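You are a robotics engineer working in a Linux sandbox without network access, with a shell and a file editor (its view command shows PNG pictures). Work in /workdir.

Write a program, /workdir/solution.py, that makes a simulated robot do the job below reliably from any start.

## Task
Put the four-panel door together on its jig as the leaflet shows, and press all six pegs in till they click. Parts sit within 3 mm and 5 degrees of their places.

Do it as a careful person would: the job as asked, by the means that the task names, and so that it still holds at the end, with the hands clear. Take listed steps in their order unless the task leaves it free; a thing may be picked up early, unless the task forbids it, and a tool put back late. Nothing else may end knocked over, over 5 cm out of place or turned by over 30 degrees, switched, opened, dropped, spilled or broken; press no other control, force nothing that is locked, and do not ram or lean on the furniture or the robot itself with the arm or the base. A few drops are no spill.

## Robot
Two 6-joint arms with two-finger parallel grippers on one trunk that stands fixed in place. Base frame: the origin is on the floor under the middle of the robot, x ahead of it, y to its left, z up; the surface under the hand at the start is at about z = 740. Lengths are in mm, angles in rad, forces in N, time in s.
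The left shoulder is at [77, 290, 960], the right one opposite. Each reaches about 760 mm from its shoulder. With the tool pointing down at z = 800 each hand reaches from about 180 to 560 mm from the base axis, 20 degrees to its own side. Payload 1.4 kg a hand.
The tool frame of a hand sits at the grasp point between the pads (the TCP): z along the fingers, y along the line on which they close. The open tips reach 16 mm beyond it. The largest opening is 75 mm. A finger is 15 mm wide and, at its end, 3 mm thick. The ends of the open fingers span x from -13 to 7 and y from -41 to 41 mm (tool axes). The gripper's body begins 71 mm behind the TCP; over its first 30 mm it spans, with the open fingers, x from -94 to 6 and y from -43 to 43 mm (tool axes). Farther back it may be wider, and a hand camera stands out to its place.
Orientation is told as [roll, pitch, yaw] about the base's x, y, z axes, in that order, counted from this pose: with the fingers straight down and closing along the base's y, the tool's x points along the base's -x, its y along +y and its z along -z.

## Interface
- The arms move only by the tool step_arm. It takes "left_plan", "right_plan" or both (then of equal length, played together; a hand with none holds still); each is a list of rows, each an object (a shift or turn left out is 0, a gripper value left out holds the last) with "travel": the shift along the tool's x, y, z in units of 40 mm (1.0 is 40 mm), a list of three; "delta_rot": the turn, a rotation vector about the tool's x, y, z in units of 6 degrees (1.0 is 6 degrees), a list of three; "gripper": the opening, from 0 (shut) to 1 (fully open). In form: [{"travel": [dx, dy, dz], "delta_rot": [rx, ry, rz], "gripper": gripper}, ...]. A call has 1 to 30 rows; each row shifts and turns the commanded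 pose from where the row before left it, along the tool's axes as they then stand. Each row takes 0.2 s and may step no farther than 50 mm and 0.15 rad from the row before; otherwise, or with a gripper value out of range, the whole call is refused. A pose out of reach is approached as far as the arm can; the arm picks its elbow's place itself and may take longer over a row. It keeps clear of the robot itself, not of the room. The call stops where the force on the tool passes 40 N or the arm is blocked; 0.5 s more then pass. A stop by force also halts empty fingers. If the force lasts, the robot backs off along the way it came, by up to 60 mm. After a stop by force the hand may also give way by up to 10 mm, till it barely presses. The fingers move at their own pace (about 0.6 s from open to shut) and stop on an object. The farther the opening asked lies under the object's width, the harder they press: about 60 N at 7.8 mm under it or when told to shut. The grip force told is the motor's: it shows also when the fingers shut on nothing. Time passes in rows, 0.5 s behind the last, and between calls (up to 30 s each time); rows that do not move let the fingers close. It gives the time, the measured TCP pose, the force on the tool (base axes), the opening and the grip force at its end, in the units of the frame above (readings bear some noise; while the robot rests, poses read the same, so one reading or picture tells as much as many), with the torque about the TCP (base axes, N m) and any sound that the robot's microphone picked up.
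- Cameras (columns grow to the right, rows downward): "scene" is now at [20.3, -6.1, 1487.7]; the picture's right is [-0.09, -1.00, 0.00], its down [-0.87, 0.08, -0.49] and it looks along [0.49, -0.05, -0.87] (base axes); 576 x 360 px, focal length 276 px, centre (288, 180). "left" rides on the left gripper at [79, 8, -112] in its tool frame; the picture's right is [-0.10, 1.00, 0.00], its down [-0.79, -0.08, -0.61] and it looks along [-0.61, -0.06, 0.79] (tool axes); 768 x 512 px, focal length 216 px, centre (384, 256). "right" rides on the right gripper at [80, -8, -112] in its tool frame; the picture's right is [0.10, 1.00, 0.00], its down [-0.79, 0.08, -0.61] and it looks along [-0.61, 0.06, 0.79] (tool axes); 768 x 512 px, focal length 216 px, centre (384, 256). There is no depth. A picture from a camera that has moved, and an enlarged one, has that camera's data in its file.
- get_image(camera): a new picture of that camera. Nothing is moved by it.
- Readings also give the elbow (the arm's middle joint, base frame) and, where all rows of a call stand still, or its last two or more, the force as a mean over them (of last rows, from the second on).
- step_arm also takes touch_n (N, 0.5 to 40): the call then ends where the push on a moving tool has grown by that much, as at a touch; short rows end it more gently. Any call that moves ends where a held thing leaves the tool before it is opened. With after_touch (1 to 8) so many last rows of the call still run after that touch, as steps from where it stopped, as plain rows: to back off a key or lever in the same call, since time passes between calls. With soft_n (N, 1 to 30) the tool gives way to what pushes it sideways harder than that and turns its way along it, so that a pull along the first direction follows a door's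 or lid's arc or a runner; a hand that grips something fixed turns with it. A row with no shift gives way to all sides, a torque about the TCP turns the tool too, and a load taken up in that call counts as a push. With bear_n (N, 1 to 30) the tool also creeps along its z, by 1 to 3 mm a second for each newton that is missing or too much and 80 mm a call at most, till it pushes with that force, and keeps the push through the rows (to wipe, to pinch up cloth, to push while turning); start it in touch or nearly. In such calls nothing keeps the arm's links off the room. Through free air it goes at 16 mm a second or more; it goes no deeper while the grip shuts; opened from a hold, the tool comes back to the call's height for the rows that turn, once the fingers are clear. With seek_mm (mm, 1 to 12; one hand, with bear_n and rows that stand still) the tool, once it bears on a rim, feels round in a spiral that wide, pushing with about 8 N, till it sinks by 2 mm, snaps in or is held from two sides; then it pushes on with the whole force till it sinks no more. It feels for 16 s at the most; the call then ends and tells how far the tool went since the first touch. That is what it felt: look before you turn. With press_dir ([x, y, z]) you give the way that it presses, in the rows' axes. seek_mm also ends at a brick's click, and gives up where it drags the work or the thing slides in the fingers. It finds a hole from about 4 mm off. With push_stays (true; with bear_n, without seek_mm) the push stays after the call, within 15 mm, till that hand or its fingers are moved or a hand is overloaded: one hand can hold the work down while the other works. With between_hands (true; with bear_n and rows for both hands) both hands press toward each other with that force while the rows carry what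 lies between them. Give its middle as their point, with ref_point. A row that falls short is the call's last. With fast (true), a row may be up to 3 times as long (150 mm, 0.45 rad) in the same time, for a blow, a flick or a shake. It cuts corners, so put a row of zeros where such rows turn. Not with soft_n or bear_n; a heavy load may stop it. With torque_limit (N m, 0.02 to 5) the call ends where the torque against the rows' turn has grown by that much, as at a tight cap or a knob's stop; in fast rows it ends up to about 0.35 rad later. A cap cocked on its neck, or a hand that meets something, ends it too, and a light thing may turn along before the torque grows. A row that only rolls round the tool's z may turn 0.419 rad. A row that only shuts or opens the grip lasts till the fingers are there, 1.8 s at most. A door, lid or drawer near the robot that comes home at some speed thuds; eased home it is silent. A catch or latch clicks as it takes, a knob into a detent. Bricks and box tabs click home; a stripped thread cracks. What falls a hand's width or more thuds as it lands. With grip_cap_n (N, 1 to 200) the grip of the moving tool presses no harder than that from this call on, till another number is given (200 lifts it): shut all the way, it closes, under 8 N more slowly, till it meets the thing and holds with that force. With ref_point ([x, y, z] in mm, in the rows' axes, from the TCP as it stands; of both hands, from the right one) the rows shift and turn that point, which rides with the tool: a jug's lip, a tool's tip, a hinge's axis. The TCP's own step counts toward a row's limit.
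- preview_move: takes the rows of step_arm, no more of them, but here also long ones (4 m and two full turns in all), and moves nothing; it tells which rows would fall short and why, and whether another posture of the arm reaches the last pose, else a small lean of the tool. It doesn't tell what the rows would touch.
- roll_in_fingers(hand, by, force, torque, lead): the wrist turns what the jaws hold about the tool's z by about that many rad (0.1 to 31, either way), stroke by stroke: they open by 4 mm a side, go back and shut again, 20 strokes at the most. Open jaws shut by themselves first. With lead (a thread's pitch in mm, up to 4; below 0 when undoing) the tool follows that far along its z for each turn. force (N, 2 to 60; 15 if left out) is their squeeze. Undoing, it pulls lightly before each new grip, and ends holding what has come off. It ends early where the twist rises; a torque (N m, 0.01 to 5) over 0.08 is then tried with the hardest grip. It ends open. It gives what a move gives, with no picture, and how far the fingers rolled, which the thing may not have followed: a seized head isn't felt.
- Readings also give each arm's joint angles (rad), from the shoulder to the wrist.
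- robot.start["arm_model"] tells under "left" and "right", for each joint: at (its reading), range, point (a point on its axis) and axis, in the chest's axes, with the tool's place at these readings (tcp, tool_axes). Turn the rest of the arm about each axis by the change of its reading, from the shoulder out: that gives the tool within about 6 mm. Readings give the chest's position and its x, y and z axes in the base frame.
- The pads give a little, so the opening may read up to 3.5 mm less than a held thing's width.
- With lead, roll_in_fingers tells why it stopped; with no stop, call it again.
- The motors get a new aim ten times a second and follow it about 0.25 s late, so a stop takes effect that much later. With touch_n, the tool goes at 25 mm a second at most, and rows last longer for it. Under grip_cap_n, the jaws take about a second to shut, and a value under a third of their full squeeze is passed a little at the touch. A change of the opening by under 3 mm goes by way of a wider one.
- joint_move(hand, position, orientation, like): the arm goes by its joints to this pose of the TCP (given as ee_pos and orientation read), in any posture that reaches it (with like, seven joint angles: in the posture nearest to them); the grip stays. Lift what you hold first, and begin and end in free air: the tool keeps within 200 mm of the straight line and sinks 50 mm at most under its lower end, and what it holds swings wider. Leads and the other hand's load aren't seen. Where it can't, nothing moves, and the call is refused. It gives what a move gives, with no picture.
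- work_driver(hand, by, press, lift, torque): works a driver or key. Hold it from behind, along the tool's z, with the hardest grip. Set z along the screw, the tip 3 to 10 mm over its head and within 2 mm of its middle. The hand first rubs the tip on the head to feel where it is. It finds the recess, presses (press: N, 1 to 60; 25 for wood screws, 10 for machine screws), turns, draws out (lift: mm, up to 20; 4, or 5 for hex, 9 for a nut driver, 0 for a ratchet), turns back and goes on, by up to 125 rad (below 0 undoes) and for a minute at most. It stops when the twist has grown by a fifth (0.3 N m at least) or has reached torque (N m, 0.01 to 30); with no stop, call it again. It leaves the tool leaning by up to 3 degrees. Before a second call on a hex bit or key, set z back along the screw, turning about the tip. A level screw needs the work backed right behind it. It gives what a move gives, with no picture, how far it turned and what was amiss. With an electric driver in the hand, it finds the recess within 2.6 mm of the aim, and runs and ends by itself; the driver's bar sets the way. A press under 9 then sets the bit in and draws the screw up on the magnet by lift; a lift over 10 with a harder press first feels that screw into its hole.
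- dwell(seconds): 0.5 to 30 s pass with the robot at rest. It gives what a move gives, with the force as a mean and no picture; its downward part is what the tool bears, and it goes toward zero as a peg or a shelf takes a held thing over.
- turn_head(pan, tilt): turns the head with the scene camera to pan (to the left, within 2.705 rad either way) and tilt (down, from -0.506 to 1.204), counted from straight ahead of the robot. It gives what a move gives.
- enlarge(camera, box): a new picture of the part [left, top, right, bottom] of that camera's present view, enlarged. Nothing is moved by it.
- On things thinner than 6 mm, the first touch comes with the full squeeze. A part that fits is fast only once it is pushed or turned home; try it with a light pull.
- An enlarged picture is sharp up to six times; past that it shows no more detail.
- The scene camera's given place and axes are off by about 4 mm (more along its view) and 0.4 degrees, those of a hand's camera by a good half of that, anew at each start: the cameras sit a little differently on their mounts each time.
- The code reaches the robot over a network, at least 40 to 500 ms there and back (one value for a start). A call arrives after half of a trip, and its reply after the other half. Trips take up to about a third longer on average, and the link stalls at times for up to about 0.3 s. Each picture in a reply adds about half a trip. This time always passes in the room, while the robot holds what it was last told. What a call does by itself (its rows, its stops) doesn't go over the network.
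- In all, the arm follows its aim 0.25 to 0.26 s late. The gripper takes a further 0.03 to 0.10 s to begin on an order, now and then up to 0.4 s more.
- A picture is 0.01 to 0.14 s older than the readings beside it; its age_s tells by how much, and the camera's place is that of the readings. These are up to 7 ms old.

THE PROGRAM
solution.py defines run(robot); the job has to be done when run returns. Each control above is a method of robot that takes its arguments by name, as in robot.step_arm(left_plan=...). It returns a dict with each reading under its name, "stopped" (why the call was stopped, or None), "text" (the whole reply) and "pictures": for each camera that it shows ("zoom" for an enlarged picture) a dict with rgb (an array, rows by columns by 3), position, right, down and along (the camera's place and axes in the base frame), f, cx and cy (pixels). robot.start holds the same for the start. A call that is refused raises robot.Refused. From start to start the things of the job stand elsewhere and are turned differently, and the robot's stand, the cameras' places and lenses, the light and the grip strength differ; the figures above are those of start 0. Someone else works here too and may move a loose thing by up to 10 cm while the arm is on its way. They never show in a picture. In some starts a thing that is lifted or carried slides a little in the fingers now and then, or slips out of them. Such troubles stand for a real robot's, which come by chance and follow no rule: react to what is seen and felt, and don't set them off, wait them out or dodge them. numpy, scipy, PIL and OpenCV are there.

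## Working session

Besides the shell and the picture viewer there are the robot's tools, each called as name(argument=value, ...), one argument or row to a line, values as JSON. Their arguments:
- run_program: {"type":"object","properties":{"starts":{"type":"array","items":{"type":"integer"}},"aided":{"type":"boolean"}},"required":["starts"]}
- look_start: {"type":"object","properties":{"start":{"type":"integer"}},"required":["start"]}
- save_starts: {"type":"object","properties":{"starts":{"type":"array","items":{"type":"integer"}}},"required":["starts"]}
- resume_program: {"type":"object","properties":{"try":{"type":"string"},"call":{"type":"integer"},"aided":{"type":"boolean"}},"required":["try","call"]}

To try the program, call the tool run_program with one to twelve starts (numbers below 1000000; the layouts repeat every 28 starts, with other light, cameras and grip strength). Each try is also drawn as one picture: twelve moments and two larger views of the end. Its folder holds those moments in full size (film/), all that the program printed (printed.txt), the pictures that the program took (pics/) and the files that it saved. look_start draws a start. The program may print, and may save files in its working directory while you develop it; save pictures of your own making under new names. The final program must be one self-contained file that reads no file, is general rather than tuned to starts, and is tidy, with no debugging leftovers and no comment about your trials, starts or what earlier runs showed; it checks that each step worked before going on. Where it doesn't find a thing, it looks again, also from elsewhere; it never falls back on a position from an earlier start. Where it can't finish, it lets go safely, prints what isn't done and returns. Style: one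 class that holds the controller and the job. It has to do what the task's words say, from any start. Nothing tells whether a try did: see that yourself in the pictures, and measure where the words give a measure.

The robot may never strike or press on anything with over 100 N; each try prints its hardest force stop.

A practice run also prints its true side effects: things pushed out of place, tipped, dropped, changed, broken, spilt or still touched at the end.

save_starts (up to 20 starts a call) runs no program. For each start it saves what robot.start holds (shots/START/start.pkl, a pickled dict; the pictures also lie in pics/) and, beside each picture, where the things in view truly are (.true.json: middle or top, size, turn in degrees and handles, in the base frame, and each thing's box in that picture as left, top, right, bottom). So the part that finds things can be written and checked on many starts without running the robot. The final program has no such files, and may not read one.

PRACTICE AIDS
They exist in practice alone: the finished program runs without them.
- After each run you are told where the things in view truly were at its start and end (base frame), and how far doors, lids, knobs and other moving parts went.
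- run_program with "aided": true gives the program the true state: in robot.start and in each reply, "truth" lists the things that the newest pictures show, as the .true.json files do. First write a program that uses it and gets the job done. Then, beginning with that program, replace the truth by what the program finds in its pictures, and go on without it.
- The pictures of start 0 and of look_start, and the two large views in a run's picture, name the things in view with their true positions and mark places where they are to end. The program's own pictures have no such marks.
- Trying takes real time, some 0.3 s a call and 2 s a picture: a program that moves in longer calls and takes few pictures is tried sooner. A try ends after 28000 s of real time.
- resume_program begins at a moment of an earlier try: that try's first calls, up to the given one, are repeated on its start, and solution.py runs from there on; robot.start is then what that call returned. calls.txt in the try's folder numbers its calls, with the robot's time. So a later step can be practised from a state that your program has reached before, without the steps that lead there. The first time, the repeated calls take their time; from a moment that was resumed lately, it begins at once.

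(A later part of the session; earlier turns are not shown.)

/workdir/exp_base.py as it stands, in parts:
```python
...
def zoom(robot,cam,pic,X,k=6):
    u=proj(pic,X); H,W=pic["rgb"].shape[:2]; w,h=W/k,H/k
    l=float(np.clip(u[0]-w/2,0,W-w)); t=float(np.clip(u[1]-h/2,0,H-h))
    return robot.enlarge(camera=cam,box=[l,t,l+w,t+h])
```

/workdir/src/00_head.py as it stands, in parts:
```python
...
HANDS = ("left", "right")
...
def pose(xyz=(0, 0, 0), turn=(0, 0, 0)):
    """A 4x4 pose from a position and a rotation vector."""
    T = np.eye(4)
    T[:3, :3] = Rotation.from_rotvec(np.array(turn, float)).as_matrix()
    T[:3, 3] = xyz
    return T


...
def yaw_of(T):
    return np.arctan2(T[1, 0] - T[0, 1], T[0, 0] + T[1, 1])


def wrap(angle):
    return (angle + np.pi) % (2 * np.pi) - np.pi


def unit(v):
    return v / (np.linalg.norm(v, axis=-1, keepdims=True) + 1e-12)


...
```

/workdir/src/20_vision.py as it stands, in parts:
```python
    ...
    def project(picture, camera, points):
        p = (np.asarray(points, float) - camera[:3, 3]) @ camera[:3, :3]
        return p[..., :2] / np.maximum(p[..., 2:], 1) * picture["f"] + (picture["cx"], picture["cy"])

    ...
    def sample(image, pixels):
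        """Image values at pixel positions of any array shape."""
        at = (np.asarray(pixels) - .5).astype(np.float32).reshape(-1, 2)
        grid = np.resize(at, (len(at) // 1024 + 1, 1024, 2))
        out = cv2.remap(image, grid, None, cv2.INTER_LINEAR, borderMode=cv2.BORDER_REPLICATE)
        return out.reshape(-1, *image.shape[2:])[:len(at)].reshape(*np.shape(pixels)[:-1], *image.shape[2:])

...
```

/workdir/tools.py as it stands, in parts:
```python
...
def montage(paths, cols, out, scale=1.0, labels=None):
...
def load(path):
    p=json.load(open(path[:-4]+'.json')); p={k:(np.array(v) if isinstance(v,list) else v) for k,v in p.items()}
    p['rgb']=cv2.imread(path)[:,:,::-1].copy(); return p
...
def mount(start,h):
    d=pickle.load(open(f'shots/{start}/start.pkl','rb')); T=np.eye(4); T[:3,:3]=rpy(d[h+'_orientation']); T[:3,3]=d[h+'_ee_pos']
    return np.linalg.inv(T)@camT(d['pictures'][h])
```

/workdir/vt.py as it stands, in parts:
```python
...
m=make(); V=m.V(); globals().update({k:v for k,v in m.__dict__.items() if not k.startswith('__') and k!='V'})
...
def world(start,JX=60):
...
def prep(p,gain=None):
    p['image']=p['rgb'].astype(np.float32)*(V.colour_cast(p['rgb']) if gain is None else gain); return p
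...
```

```bash
cd /workdir && ls start0/pics pics runs runs/010_start0 | head -80; cat t4.py; cat t5.py | head -80; cat exp/e1.py
```

```text
pics:

runs:
003_start0
004_start0
005_start0
006_start0
007_start0
008_start0
008_start3
008_start6
008_start9
009_start0
009_start1
010_start0

runs/010_start0:
calls.txt
film
film.png
log.pkl
pics
printed.txt
solution.py

start0/pics:
000_left.json
000_left.png
000_right.json
000_right.png
000_scene.json
000_scene.png
from vt import *
from scipy.optimize import least_squares
np.set_printoptions(precision=1,suppress=True,linewidth=200)
out=pickle.load(open('tmp/cal2.pkl','rb'))
for st in(0,6,9):
  for h in HANDS:
    a=mkarm(h); D=[(V.joints(a,T)[0],T2) for s,hh,q,T,T2 in out if s==st and hh==h]
    sc=np.r_[[4]*3,[.06]*3,[.01]*6,[1]*3,[.01]*3]
    def pred(x,q):
        x=x*sc; dq=x[6:12].copy(); dq[1]+=x[15]*np.sin(q[1]); dq[2]+=x[16]*np.sin(q[1]+q[2]); dq[3]+=x[17]*np.sin(q[1]+q[2]+q[3])
        return pose(x[12:15])@V.forward(a,q+dq)@pose(x[:3],x[3:6])
    f=lambda x:np.r_[np.concatenate([twist(pred(x,q),T2)/[.5,.5,.5,.003,.003,.003] for q,T2 in D]),x]
    x=least_squares(f,np.zeros(18)).x; R=np.array([twist(pred(x,q),T2) for q,T2 in D]); y=x*sc
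    print(st,h,'E',y[:3],np.degrees(y[3:6]),'dq',np.degrees(y[6:12]),'B',y[12:15],'sag',np.degrees(y[15:]),'rms',R[:,:3].std(0).round(2).tolist(),np.degrees(R[:,3:]).std(0).round(2).tolist())
from vt import *
np.set_printoptions(precision=1,suppress=True,linewidth=200)
M,log=pickle.load(open(glob.glob('runs/010*/log.pkl')[0],'rb')); gain=V.colour_cast(load('shots/0/pics/000_left.png')['rgb'])
d=np.r_[[-1.6,5.6,0],np.radians([3,0,-7.3])]
for tag,p,read,cmd,F in log:
    prep(p,gain); T=V.camera_pose(p)@inv(M); T1=moved(T,d); W=world(0)
    r=V.fit([p],T1@M,[8,8,8,.05,.05,.05],W+gripper(T1,0),W); T2=r.camera@inv(M); d=twist(T,T2)
    print(tag,F,'read',T[:3,3],'err',d[:3],np.degrees(d[3:]),'tip',apply(T2,[6.4,0,15.5]),W[0].found,W[0].shown)
import pickle,os,time
def run(robot):
    print(os.getcwd(),os.cpu_count(),os.path.exists('/workdir/vt.py'))
    c=DoorAssembly(robot); a=c.arms["left"]; log=[]
    rng=np.random.default_rng(0)
    T=pose((450,60,880),(0,-.3,0))@DOWN
    c.note(robot.joint_move(hand="left",position=[450,60,880],orientation=[0,-.3,0])); a.command=T
    q0=c.joints(a,T)[0]; qc=q0.copy()
    def go(qs,tag):
        qb=c.joints(a,a.read)[0]
        r=c.play(a,[c.forward(a,q) for q in qs])
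        log.append((tag,qb,np.array(qs),c.joints(a,a.read)[0],a.force,r["left_moment"],r["time_s"]))
    for i in range(70):
        q=c.joints(a,a.read)[0]
        go([q+rng.uniform(0.002,.035,6)*np.sign(rng.normal(size=6)-(q-q0)*20)],"step")
    for i in range(70):
        q=c.joints(a,a.read)[0]
        go([q+rng.uniform(0.002,.035,6)*np.sign(rng.normal(size=6)-(q-q0)*20),q],"pulse")
    for i in range(16):
        d=np.array([1,-1,-1,-1,1,1])*.025*(1 if i<8 else -1); e=rng.uniform(-.004,.004,6)
        go([q0+e+d*k for k in (.5,1,1,.66,.33,0)],"approach")
    pickle.dump(log,open("log.pkl","wb"))
```

View /workdir/start0/pics/000_scene.png

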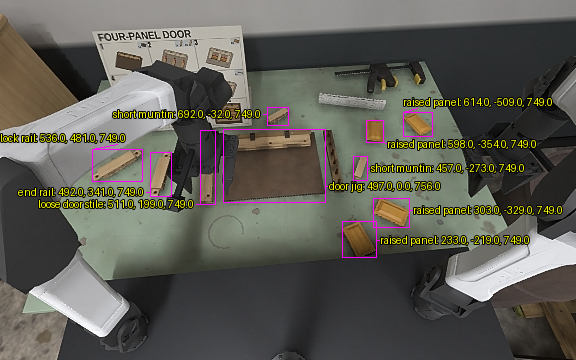

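View /workdir/start0/pics/000_left.png

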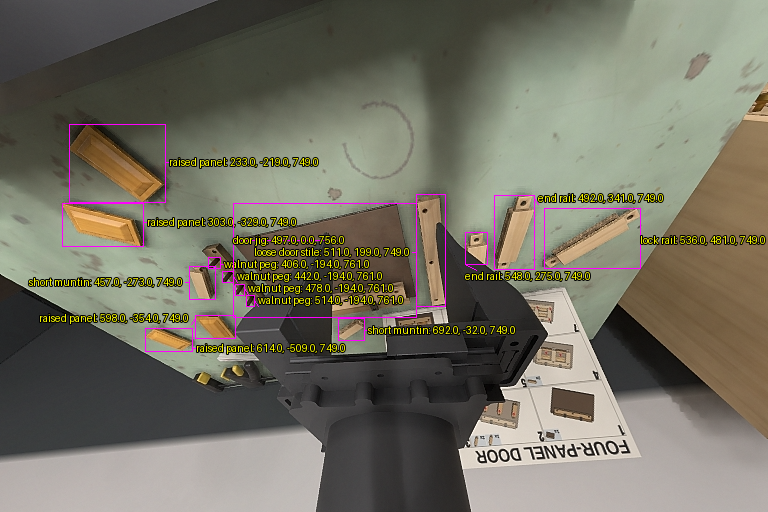

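```bash
cd /workdir && ls runs/008_start0/pics | head -70 | tr '\n' ' '; python3 -c "
import pickle
am,log=pickle.load(open('runs/008_start0/log.pkl','rb'))
print(len(log)); 
for l in log[-8:]: print({k:(v if not hasattr(v,'shape') else v.shape) for k,v in l.items() if 'grip' in k or k in('tag','pics')} if isinstance(l,dict) else type(l))
"; tail -30 runs/008_start0/solution.py
```

```text
000_left.json 000_left.png 000_right.json 000_right.png 000_scene.json 000_scene.png 003_left.json 003_left.png 005_left.json 005_left.png 007_left.json 007_left.png 010_left.json 010_left.png 012_left.json 012_left.png 014_left.json 014_left.png 016_left.json 016_left.png 019_left.json 019_left.png 021_left.json 021_left.png 023_left.json 023_left.png 026_zoom.json 026_zoom.png 029_zoom.json 029_zoom.png 031_zoom.json 031_zoom.png 036_right.json 036_right.png 038_right.json 038_right.png 041_right.json 041_right.png 043_right.json 043_right.png 045_right.json 045_right.png 047_right.json 047_right.png 050_right.json 050_right.png 052_right.json 052_right.png 054_right.json 054_right.png 056_right.json 056_right.png 060_zoom.json 060_zoom.png 062_zoom.json 062_zoom.png 064_zoom.json 064_zoom.png 26
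{}
{}
{}
{}
{}
{}
{}
{}
R0=np.diag([-1.,1.,-1.])
def rpy(o): return Rot.from_euler("xyz",o).as_matrix()@R0
def proj(p,X):
    d=np.asarray(X,float)-p["position"]; z=d@p["along"]
    return np.stack([p["cx"]+p["f"]*(d@p["right"])/z,p["cy"]+p["f"]*(d@p["down"])/z],-1)
def zoom(robot,cam,pic,X,k=6):
    u=proj(pic,X); H,W=pic["rgb"].shape[:2]; w,h=W/k,H/k
    l=float(np.clip(u[0]-w/2,0,W-w)); t=float(np.clip(u[1]-h/2,0,H-h))
    return robot.enlarge(camera=cam,box=[l,t,l+w,t+h])
def run(robot):
    log=[]
    def shot(hand,box=None):
        r=robot.get_image(camera=hand) if box is None else robot.enlarge(camera=hand,box=box)
        log.append({k:v for k,v in r.items() if k not in("pictures","text")}|{"cam":hand,"pic":list(r["pictures"].values())[0]})
    rng=np.random.default_rng(1)
    t=[t for t in robot.start["truth"] if "peg" in t["name"]]
    for hand,sg in (("left",1),("right",-1)):
        robot.joint_move(hand="right" if sg>0 else "left", position=[250,-sg*450,960], orientation=[0,0,0])
        for pos,ori in (([400,60,900],[0,0,0]),([440,60,830],[0,0,0]),([440,110,800],[0,-.3,0]),([480,0,810],[0,-.5,0]),([450,-60,820],[-.2,-.3,-.3]),([400,40,810],[0,0,-1.57]),([430,50,820],[0,0,.8]),([560,100,820],[0,-.5,0]),([440,60,830],[0,0,0]),([330,100,850],[0,0,0])):
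            pos=[pos[0],pos[1]*sg,pos[2]]; ori=[ori[0]*sg,ori[1],ori[2]*sg]
            try: r=robot.joint_move(hand=hand, position=pos, orientation=ori)
            except robot.Refused as e: print(pos,ori,e); continue
            shot(hand)
        r=robot.joint_move(hand=hand, position=[260,sg*100,900], orientation=[0,0,0])
        for g in (1,0.45,0):
            robot.step_arm(**{hand+"_plan":[{"gripper":g}]*4})
            shot(hand,[256,200,512,370])
        robot.step_arm(**{hand+"_plan":[{"gripper":1}]*4})
    for l in log: l["pic"].pop("rgb")
    pickle.dump((robot.start["arm_model"],log),open("log.pkl","wb"))
```

```bash
cd /workdir && python3 -c "
from vt import *
ims=[]
for f,w in (('026',75),('029',33.75),('031',0),('060',75)):
    p=load(f'runs/008_start0/pics/{f}_zoom.png'); print(p['rgb'].shape,p['f'],p['cx'],p['cy'])
    im=np.clip(255*(p['rgb'][:,:,::-1]/255.)**.6,0,255).astype(np.uint8).copy()
    M=mount(0,'left' if f<'05' else 'right')
    for s in (-1,1):
        for x,y,z in ((6.4,0,15.5),(6.4,2.5,15.5),(-5,0,15.5),(6.4,0,-10),(6.4,7,-10),(-27,0,-10)):
            u=V.project(p,M,[x,s*(y+w/2),z]); cv2.circle(im,(int(u[0]),int(u[1])),2,(0,0,255),-1)
    ims.append(im)
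montage(ims,2,'tmp/m.png')
"
```

```text
(512, 768, 3) 646.5 384.0 169.0
(512, 768, 3) 646.5 384.0 169.0
(512, 768, 3) 646.5 384.0 169.0
(512, 768, 3) 646.5 384.0 169.0
```

View /workdir/tmp/m.png

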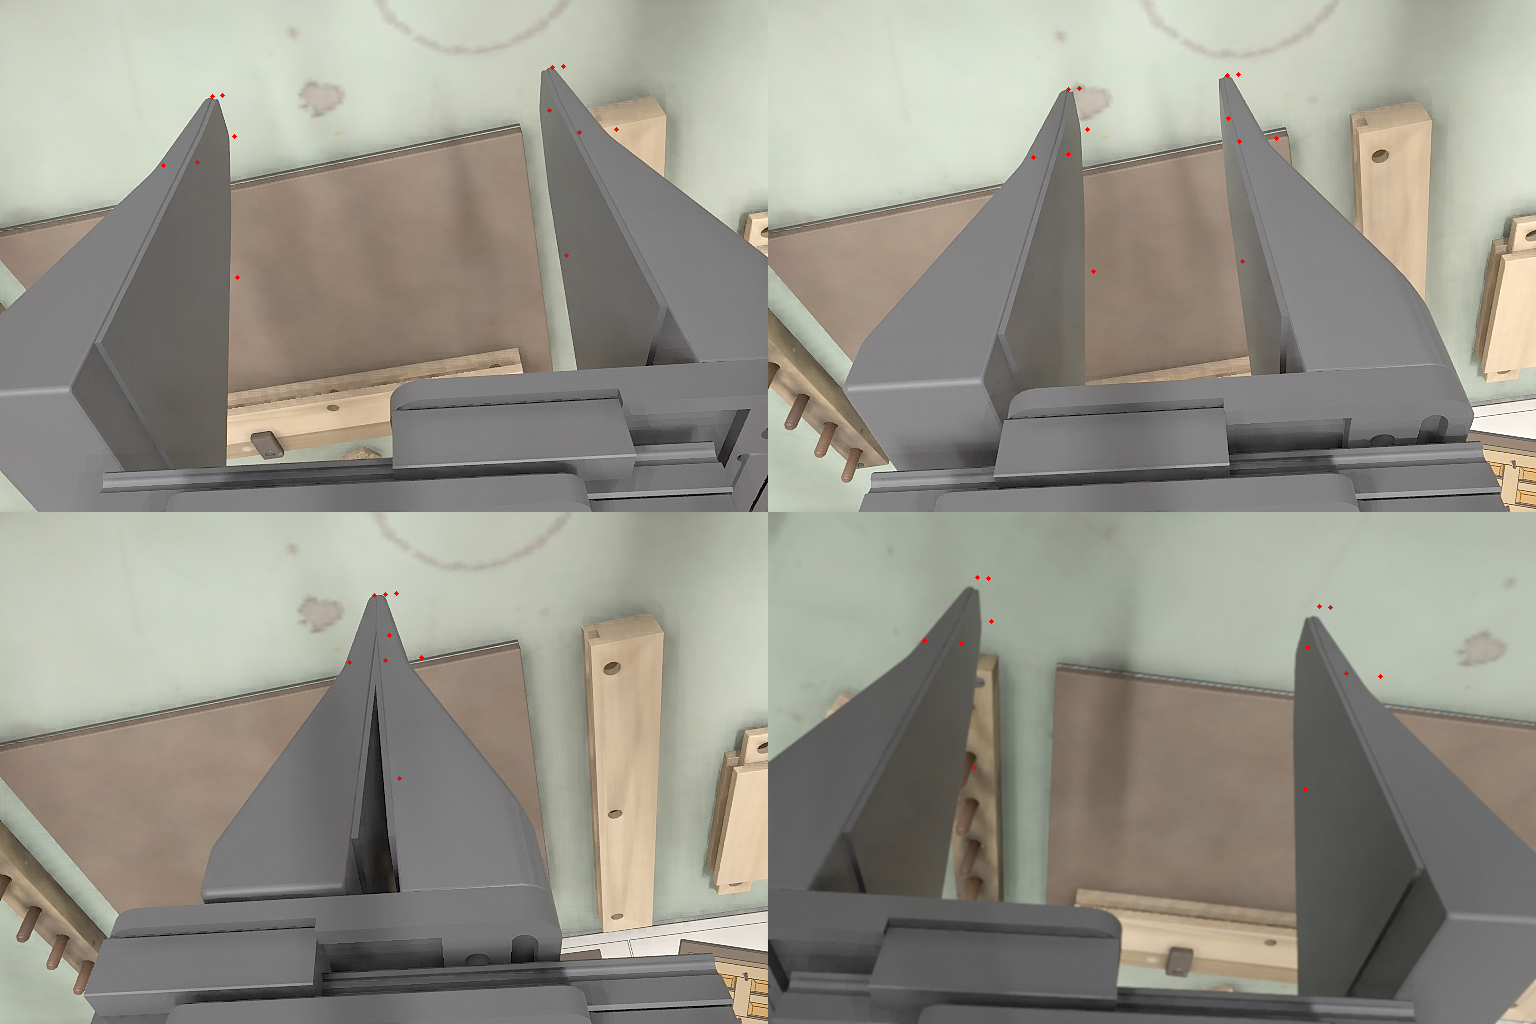

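```bash
cd /workdir && cat > t6.py <<'EOF'
from vt import *
np.set_printoptions(precision=2,suppress=True,linewidth=200)
def tips(picture,mount,width):
    ys,zs=np.arange(-9,9,.15),np.arange(7,24,.15)
    A,b,seen=np.zeros((3,3)),np.zeros(3),[]
    for side in (-1,1):
        tip=np.array([6.4,side*(width/2+1.25),15.5])
        grid=np.stack(np.broadcast_arrays(tip[0],tip[1]+ys[None],zs[:,None]),-1)
        patch=cv2.GaussianBlur(V.sample(picture['image'],V.project(picture,mount,grid)),(0,0),1.5).mean(-1)
        ground=np.median(patch[-20:]); 
        finger=np.percentile(patch[:20],20)
        _,label=cv2.connectedComponents((patch<(ground+finger)/2).astype(np.uint8))
        ids=label[0][label[0]>0]
        if finger>.8*ground or not len(ids): return None
        rows,cols=np.nonzero(label==np.bincount(ids).argmax())
        end=rows.max()-np.r_[0:12]
        near=rows>rows.max()-12
        if not 1.5<near.sum()*.15/12<4.5 or rows.max()>len(zs)-20: return None
        ray=unit(np.array([tip[0],tip[1]+ys[cols[near]].mean(),zs[np.sort(rows)[-8]]])-mount[:3,3])
        P=np.eye(3)-np.outer(ray,ray); A+=P; b+=P@tip
    return np.linalg.solve(A,b)-mount[:3,3]
for st in (0,3,6,9):
  for f in sorted(glob.glob(f'runs/008_start{st}/pics/*zoom.png'))[::3]:
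    h='left' if os.path.basename(f)<'04' else 'right'
    print(st,h,tips(prep(load(f)),mount(st,h),75), tips(prep(load(f'shots/{st}/pics/000_{h}.png')),mount(st,h),75))
for h in HANDS:
    R=[tips(prep(load(f'shots/{st}/pics/000_{h}.png')),mount(st,h),75) for st in range(28)]
    R=np.array([r for r in R if r is not None]); print(h,len(R),np.median(R,0),R.mean(0),R.std(0))
    print(np.array([mount(st,h)[:3,3] for st in range(28)]).mean(0),np.array([mount(st,h)[:3,3] for st in range(28)]).std(0))
EOF
python3 t6.py
```

```text
0 left [ 0.76  1.83 -0.91] None
0 right [2.27 2.5  0.56] [2.05 2.39 0.69]
3 left None None
3 right [-3.65 -1.12  3.34] [-3.79 -1.12  3.72]
6 left [-0.93  0.46  4.6 ] None
6 right None None
9 left [-4.52 -3.93 11.3 ] [ 0.47 -1.01  3.28]
9 right None [0.92 0.49 1.83]
left 13 [-0.46  0.24  2.06] [-0.26  0.07  1.77] [1.22 1.52 2.02]
[  79.25    7.69 -112.39] [0.76 0.72 0.18]
right 19 [-0.4   0.21  1.83] [0.01 0.03 1.44] [1.74 1.6  2.16]
[  79.32   -7.62 -112.14] [0.65 0.58 0.18]
```

```bash
cd /workdir && sed -i 's/tip=np.array(\[6.4,side\*(width\/2+1.25),15.5\])/tip=np.array([6.0,side*(width\/2+1.65),15.4])/' t6.py && python3 t6.py | tail -4; python3 - <<'EOF'
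import sys; sys.path.insert(0,'/workdir')
from vt import *
for s in range(28):
    W=world(s); j=W[0].pose
    print(s,'jig',j[:2,3].round(0),' '.join(f"{t.name.split()[0][:2]}{t.kind[0]}({t.pose[0,3]:.0f},{t.pose[1,3]:.0f},{np.degrees(wrap(yaw_of(t.pose))):.0f})" for t in W[8:]))
EOF
```

```text
left 14 [0.2  0.34 0.63] [0.26 0.18 0.31] [1.31 1.48 1.97]
[  79.25    7.69 -112.39] [0.76 0.72 0.18]
right 19 [0.3  0.07 0.63] [ 0.4  -0.12  0.14] [1.75 1.6  2.26]
[  79.32   -7.62 -112.14] [0.65 0.58 0.18]
0 jig [557.   0.] enr(548,275,178) lor(536,481,-54) enr(492,341,173) shm(692,-32,-148) rap(233,-219,107) rap(598,-354,78) shm(457,-273,62) rap(303,-329,146) rap(614,-509,113) los(511,199,-90)
1 jig [557. -50.] enr(486,219,-9) lor(290,337,147) enr(568,284,4) shm(422,-498,78) rap(502,-408,85) rap(622,-303,104) shm(671,-64,170) rap(353,-377,21) rap(656,-540,118) los(511,149,-90)
2 jig [557.   0.] enr(548,261,-9) lor(600,466,125) enr(587,343,-176) shm(268,-243,40) rap(366,-361,-72) rap(620,-344,104) shm(460,-292,87) rap(427,-473,-21) rap(611,-490,-142) los(542,184,-91)
3 jig [557.   0.] enr(583,276,179) lor(383,416,174) enr(344,340,0) shm(703,-68,23) rap(297,-326,-22) rap(623,-256,-92) shm(319,-160,-17) rap(524,-379,-19) rap(610,-498,-79) los(404,205,93)
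4 jig [557.   0.] enr(505,265,-179) lor(480,437,163) enr(442,348,173) shm(564,-362,-21) rap(459,-348,125) rap(642,-237,176) shm(486,-265,100) rap(454,-515,117) rap(664,-490,-180) los(511,211,-91)
5 jig [557.   0.] enr(526,265,7) lor(314,350,-104) enr(516,338,179) shm(507,-246,60) rap(489,-344,94) rap(274,-337,-45) shm(293,-110,30) rap(523,-521,86) rap(738,-99,176) los(511,199,-90)
6 jig [557.   0.] enr(505,265,-179) lor(524,438,136) enr(476,336,-2) shm(311,-164,-153) rap(384,-324,69) rap(501,-329,80) shm(505,-263,-90) rap(436,-475,138) rap(562,-454,-53) los(432,208,-90)
7 jig [557.   0.] enr(523,260,-178) lor(520,461,8) enr(461,357,10) shm(431,-432,-113) rap(232,-228,97) rap(319,-348,-84) shm(680,-11,170) rap(452,-311,-162) rap(586,-437,-26) los(494,192,-87)
8 jig [557. 100.] enr(499,371,-177) lor(332,586,45) enr(449,455,-174) shm(598,-324,127) rap(216,-12,152) rap(601,-239,-88) shm(466,-177,-100) rap(324,-264,-7) rap(465,-387,-48) los(482,302,-90)
9 jig [557.   0.] enr(500,262,-176) lor(501,425,-174) enr(514,324,-175) shm(669,-36,134) rap(593,-338,-82) rap(284,-234,109) shm(270,-15,34) rap(421,-469,-29) rap(621,-460,95) los(479,193,-91)
10 jig [557.  50.] enr(563,532,-76) lor(441,553,-109) enr(483,382,165) shm(362,-404,-76) rap(311,-303,-13) rap(609,-272,71) shm(602,-190,-82) rap(322,-71,-18) rap(476,-263,63) los(455,255,-85)
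11 jig [607.  50.] enr(581,311,176) lor(406,501,-29) enr(697,386,90) shm(394,-242,133) rap(506,-244,76) rap(750,-45,-32) shm(541,-343,-78) rap(322,-370,-110) rap(662,-333,20) los(540,242,-87)
12 jig [557.   0.] enr(492,270,178) lor(502,482,4) enr(491,355,-180) shm(243,-201,131) rap(438,-296,31) rap(595,-308,-55) shm(321,-362,-55) rap(445,-398,95) rap(589,-473,63) los(496,210,-90)
13 jig [607. -50.] enr(504,212,0) lor(416,345,71) enr(580,278,170) shm(322,-140,116) rap(584,-365,175) rap(721,-553,104) shm(299,-250,-54) rap(461,-507,149) rap(575,-472,107) los(535,146,-96)
14 jig [607.   0.] enr(559,261,173) lor(457,415,-128) enr(619,354,173) shm(327,-14,-104) rap(361,-210,-111) rap(734,-41,10) shm(537,-289,15) rap(593,-407,151) rap(449,-444,-47) los(555,192,-93)
15 jig [557.   0.] enr(447,287,-176) lor(581,463,-150) enr(301,370,18) shm(651,-297,177) rap(530,-349,-109) rap(408,-510,101) shm(503,-272,89) rap(304,-337,-67) rap(567,-467,37) los(550,200,-94)
16 jig [557.   0.] enr(521,273,-180) lor(420,438,10) enr(482,327,-179) shm(257,-123,-71) rap(257,-315,5) rap(597,-366,-41) shm(678,-104,105) rap(419,-380,10) rap(566,-505,107) los(523,202,-94)
17 jig [557.   0.] enr(390,257,6) lor(596,366,-100) enr(361,359,-25) shm(287,-74,-81) rap(321,-281,83) rap(598,-400,94) shm(727,-73,-168) rap(481,-432,-163) rap(539,-273,93) los(511,199,-90)
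18 jig [ 557. -100.] enr(398,215,-80) lor(547,347,125) enr(565,195,-174) shm(317,-213,-156) rap(351,-425,179) rap(502,-470,93) shm(697,-249,92) rap(364,-578,146) rap(591,-622,-152) los(520,92,-87)
19 jig [557. 100.] enr(519,377,178) lor(575,608,-53) enr(507,446,-180) shm(543,-350,-117) rap(491,-239,146) rap(279,100,159) shm(718,133,81) rap(263,-113,146) rap(319,-335,2) los(488,297,-85)
20 jig [557.  50.] enr(498,310,177) lor(286,440,-125) enr(579,470,104) shm(273,-115,73) rap(293,53,167) rap(570,-295,29) shm(295,-294,-134) rap(419,-429,-163) rap(450,-306,155) los(523,253,-90)
21 jig [ 557. -100.] enr(550,161,175) lor(555,317,-151) enr(505,231,-180) shm(270,-293,-179) rap(469,-387,-69) rap(433,-652,-125) shm(593,-383,178) rap(424,-540,105) rap(598,-517,-98) los(511,99,-90)
22 jig [557.   0.] enr(535,273,-2) lor(502,481,-28) enr(444,364,-176) shm(295,-58,60) rap(326,-279,100) rap(581,-527,-168) shm(591,-282,23) rap(444,-329,-114) rap(569,-401,88) los(476,204,-84)
23 jig [557.   0.] enr(557,332,-3) lor(343,380,-180) enr(463,493,-27) shm(509,-337,-163) rap(530,-499,-92) rap(633,-280,156) shm(667,44,-148) rap(392,-475,-54) rap(644,-448,-5) los(496,224,-72)
24 jig [557.   0.] enr(514,267,-179) lor(571,459,67) enr(570,321,177) shm(436,-319,-124) rap(332,-284,89) rap(562,-293,96) shm(424,-505,-71) rap(322,-405,-144) rap(562,-382,-100) los(505,199,-91)
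25 jig [557.   0.] enr(536,253,-179) lor(543,458,105) enr(368,284,-151) shm(619,-380,-92) rap(275,-196,24) rap(529,-296,-123) shm(637,-291,164) rap(433,-423,82) rap(609,-513,64) los(485,183,-90)
26 jig [557.   0.] enr(495,263,-170) lor(457,486,-5) enr(489,336,178) shm(293,-271,99) rap(464,-298,-175) rap(580,-486,-94) shm(618,-246,119) rap(424,-493,-22) rap(564,-401,86) los(534,194,-87)
27 jig [ 557. -100.] enr(504,170,178) lor(457,103,-177) enr(400,410,152) shm(332,-399,178) rap(529,-370,102) rap(613,-484,-115) shm(757,-223,-21) rap(388,-564,-148) rap(558,-628,-43) los(383,265,70)
```

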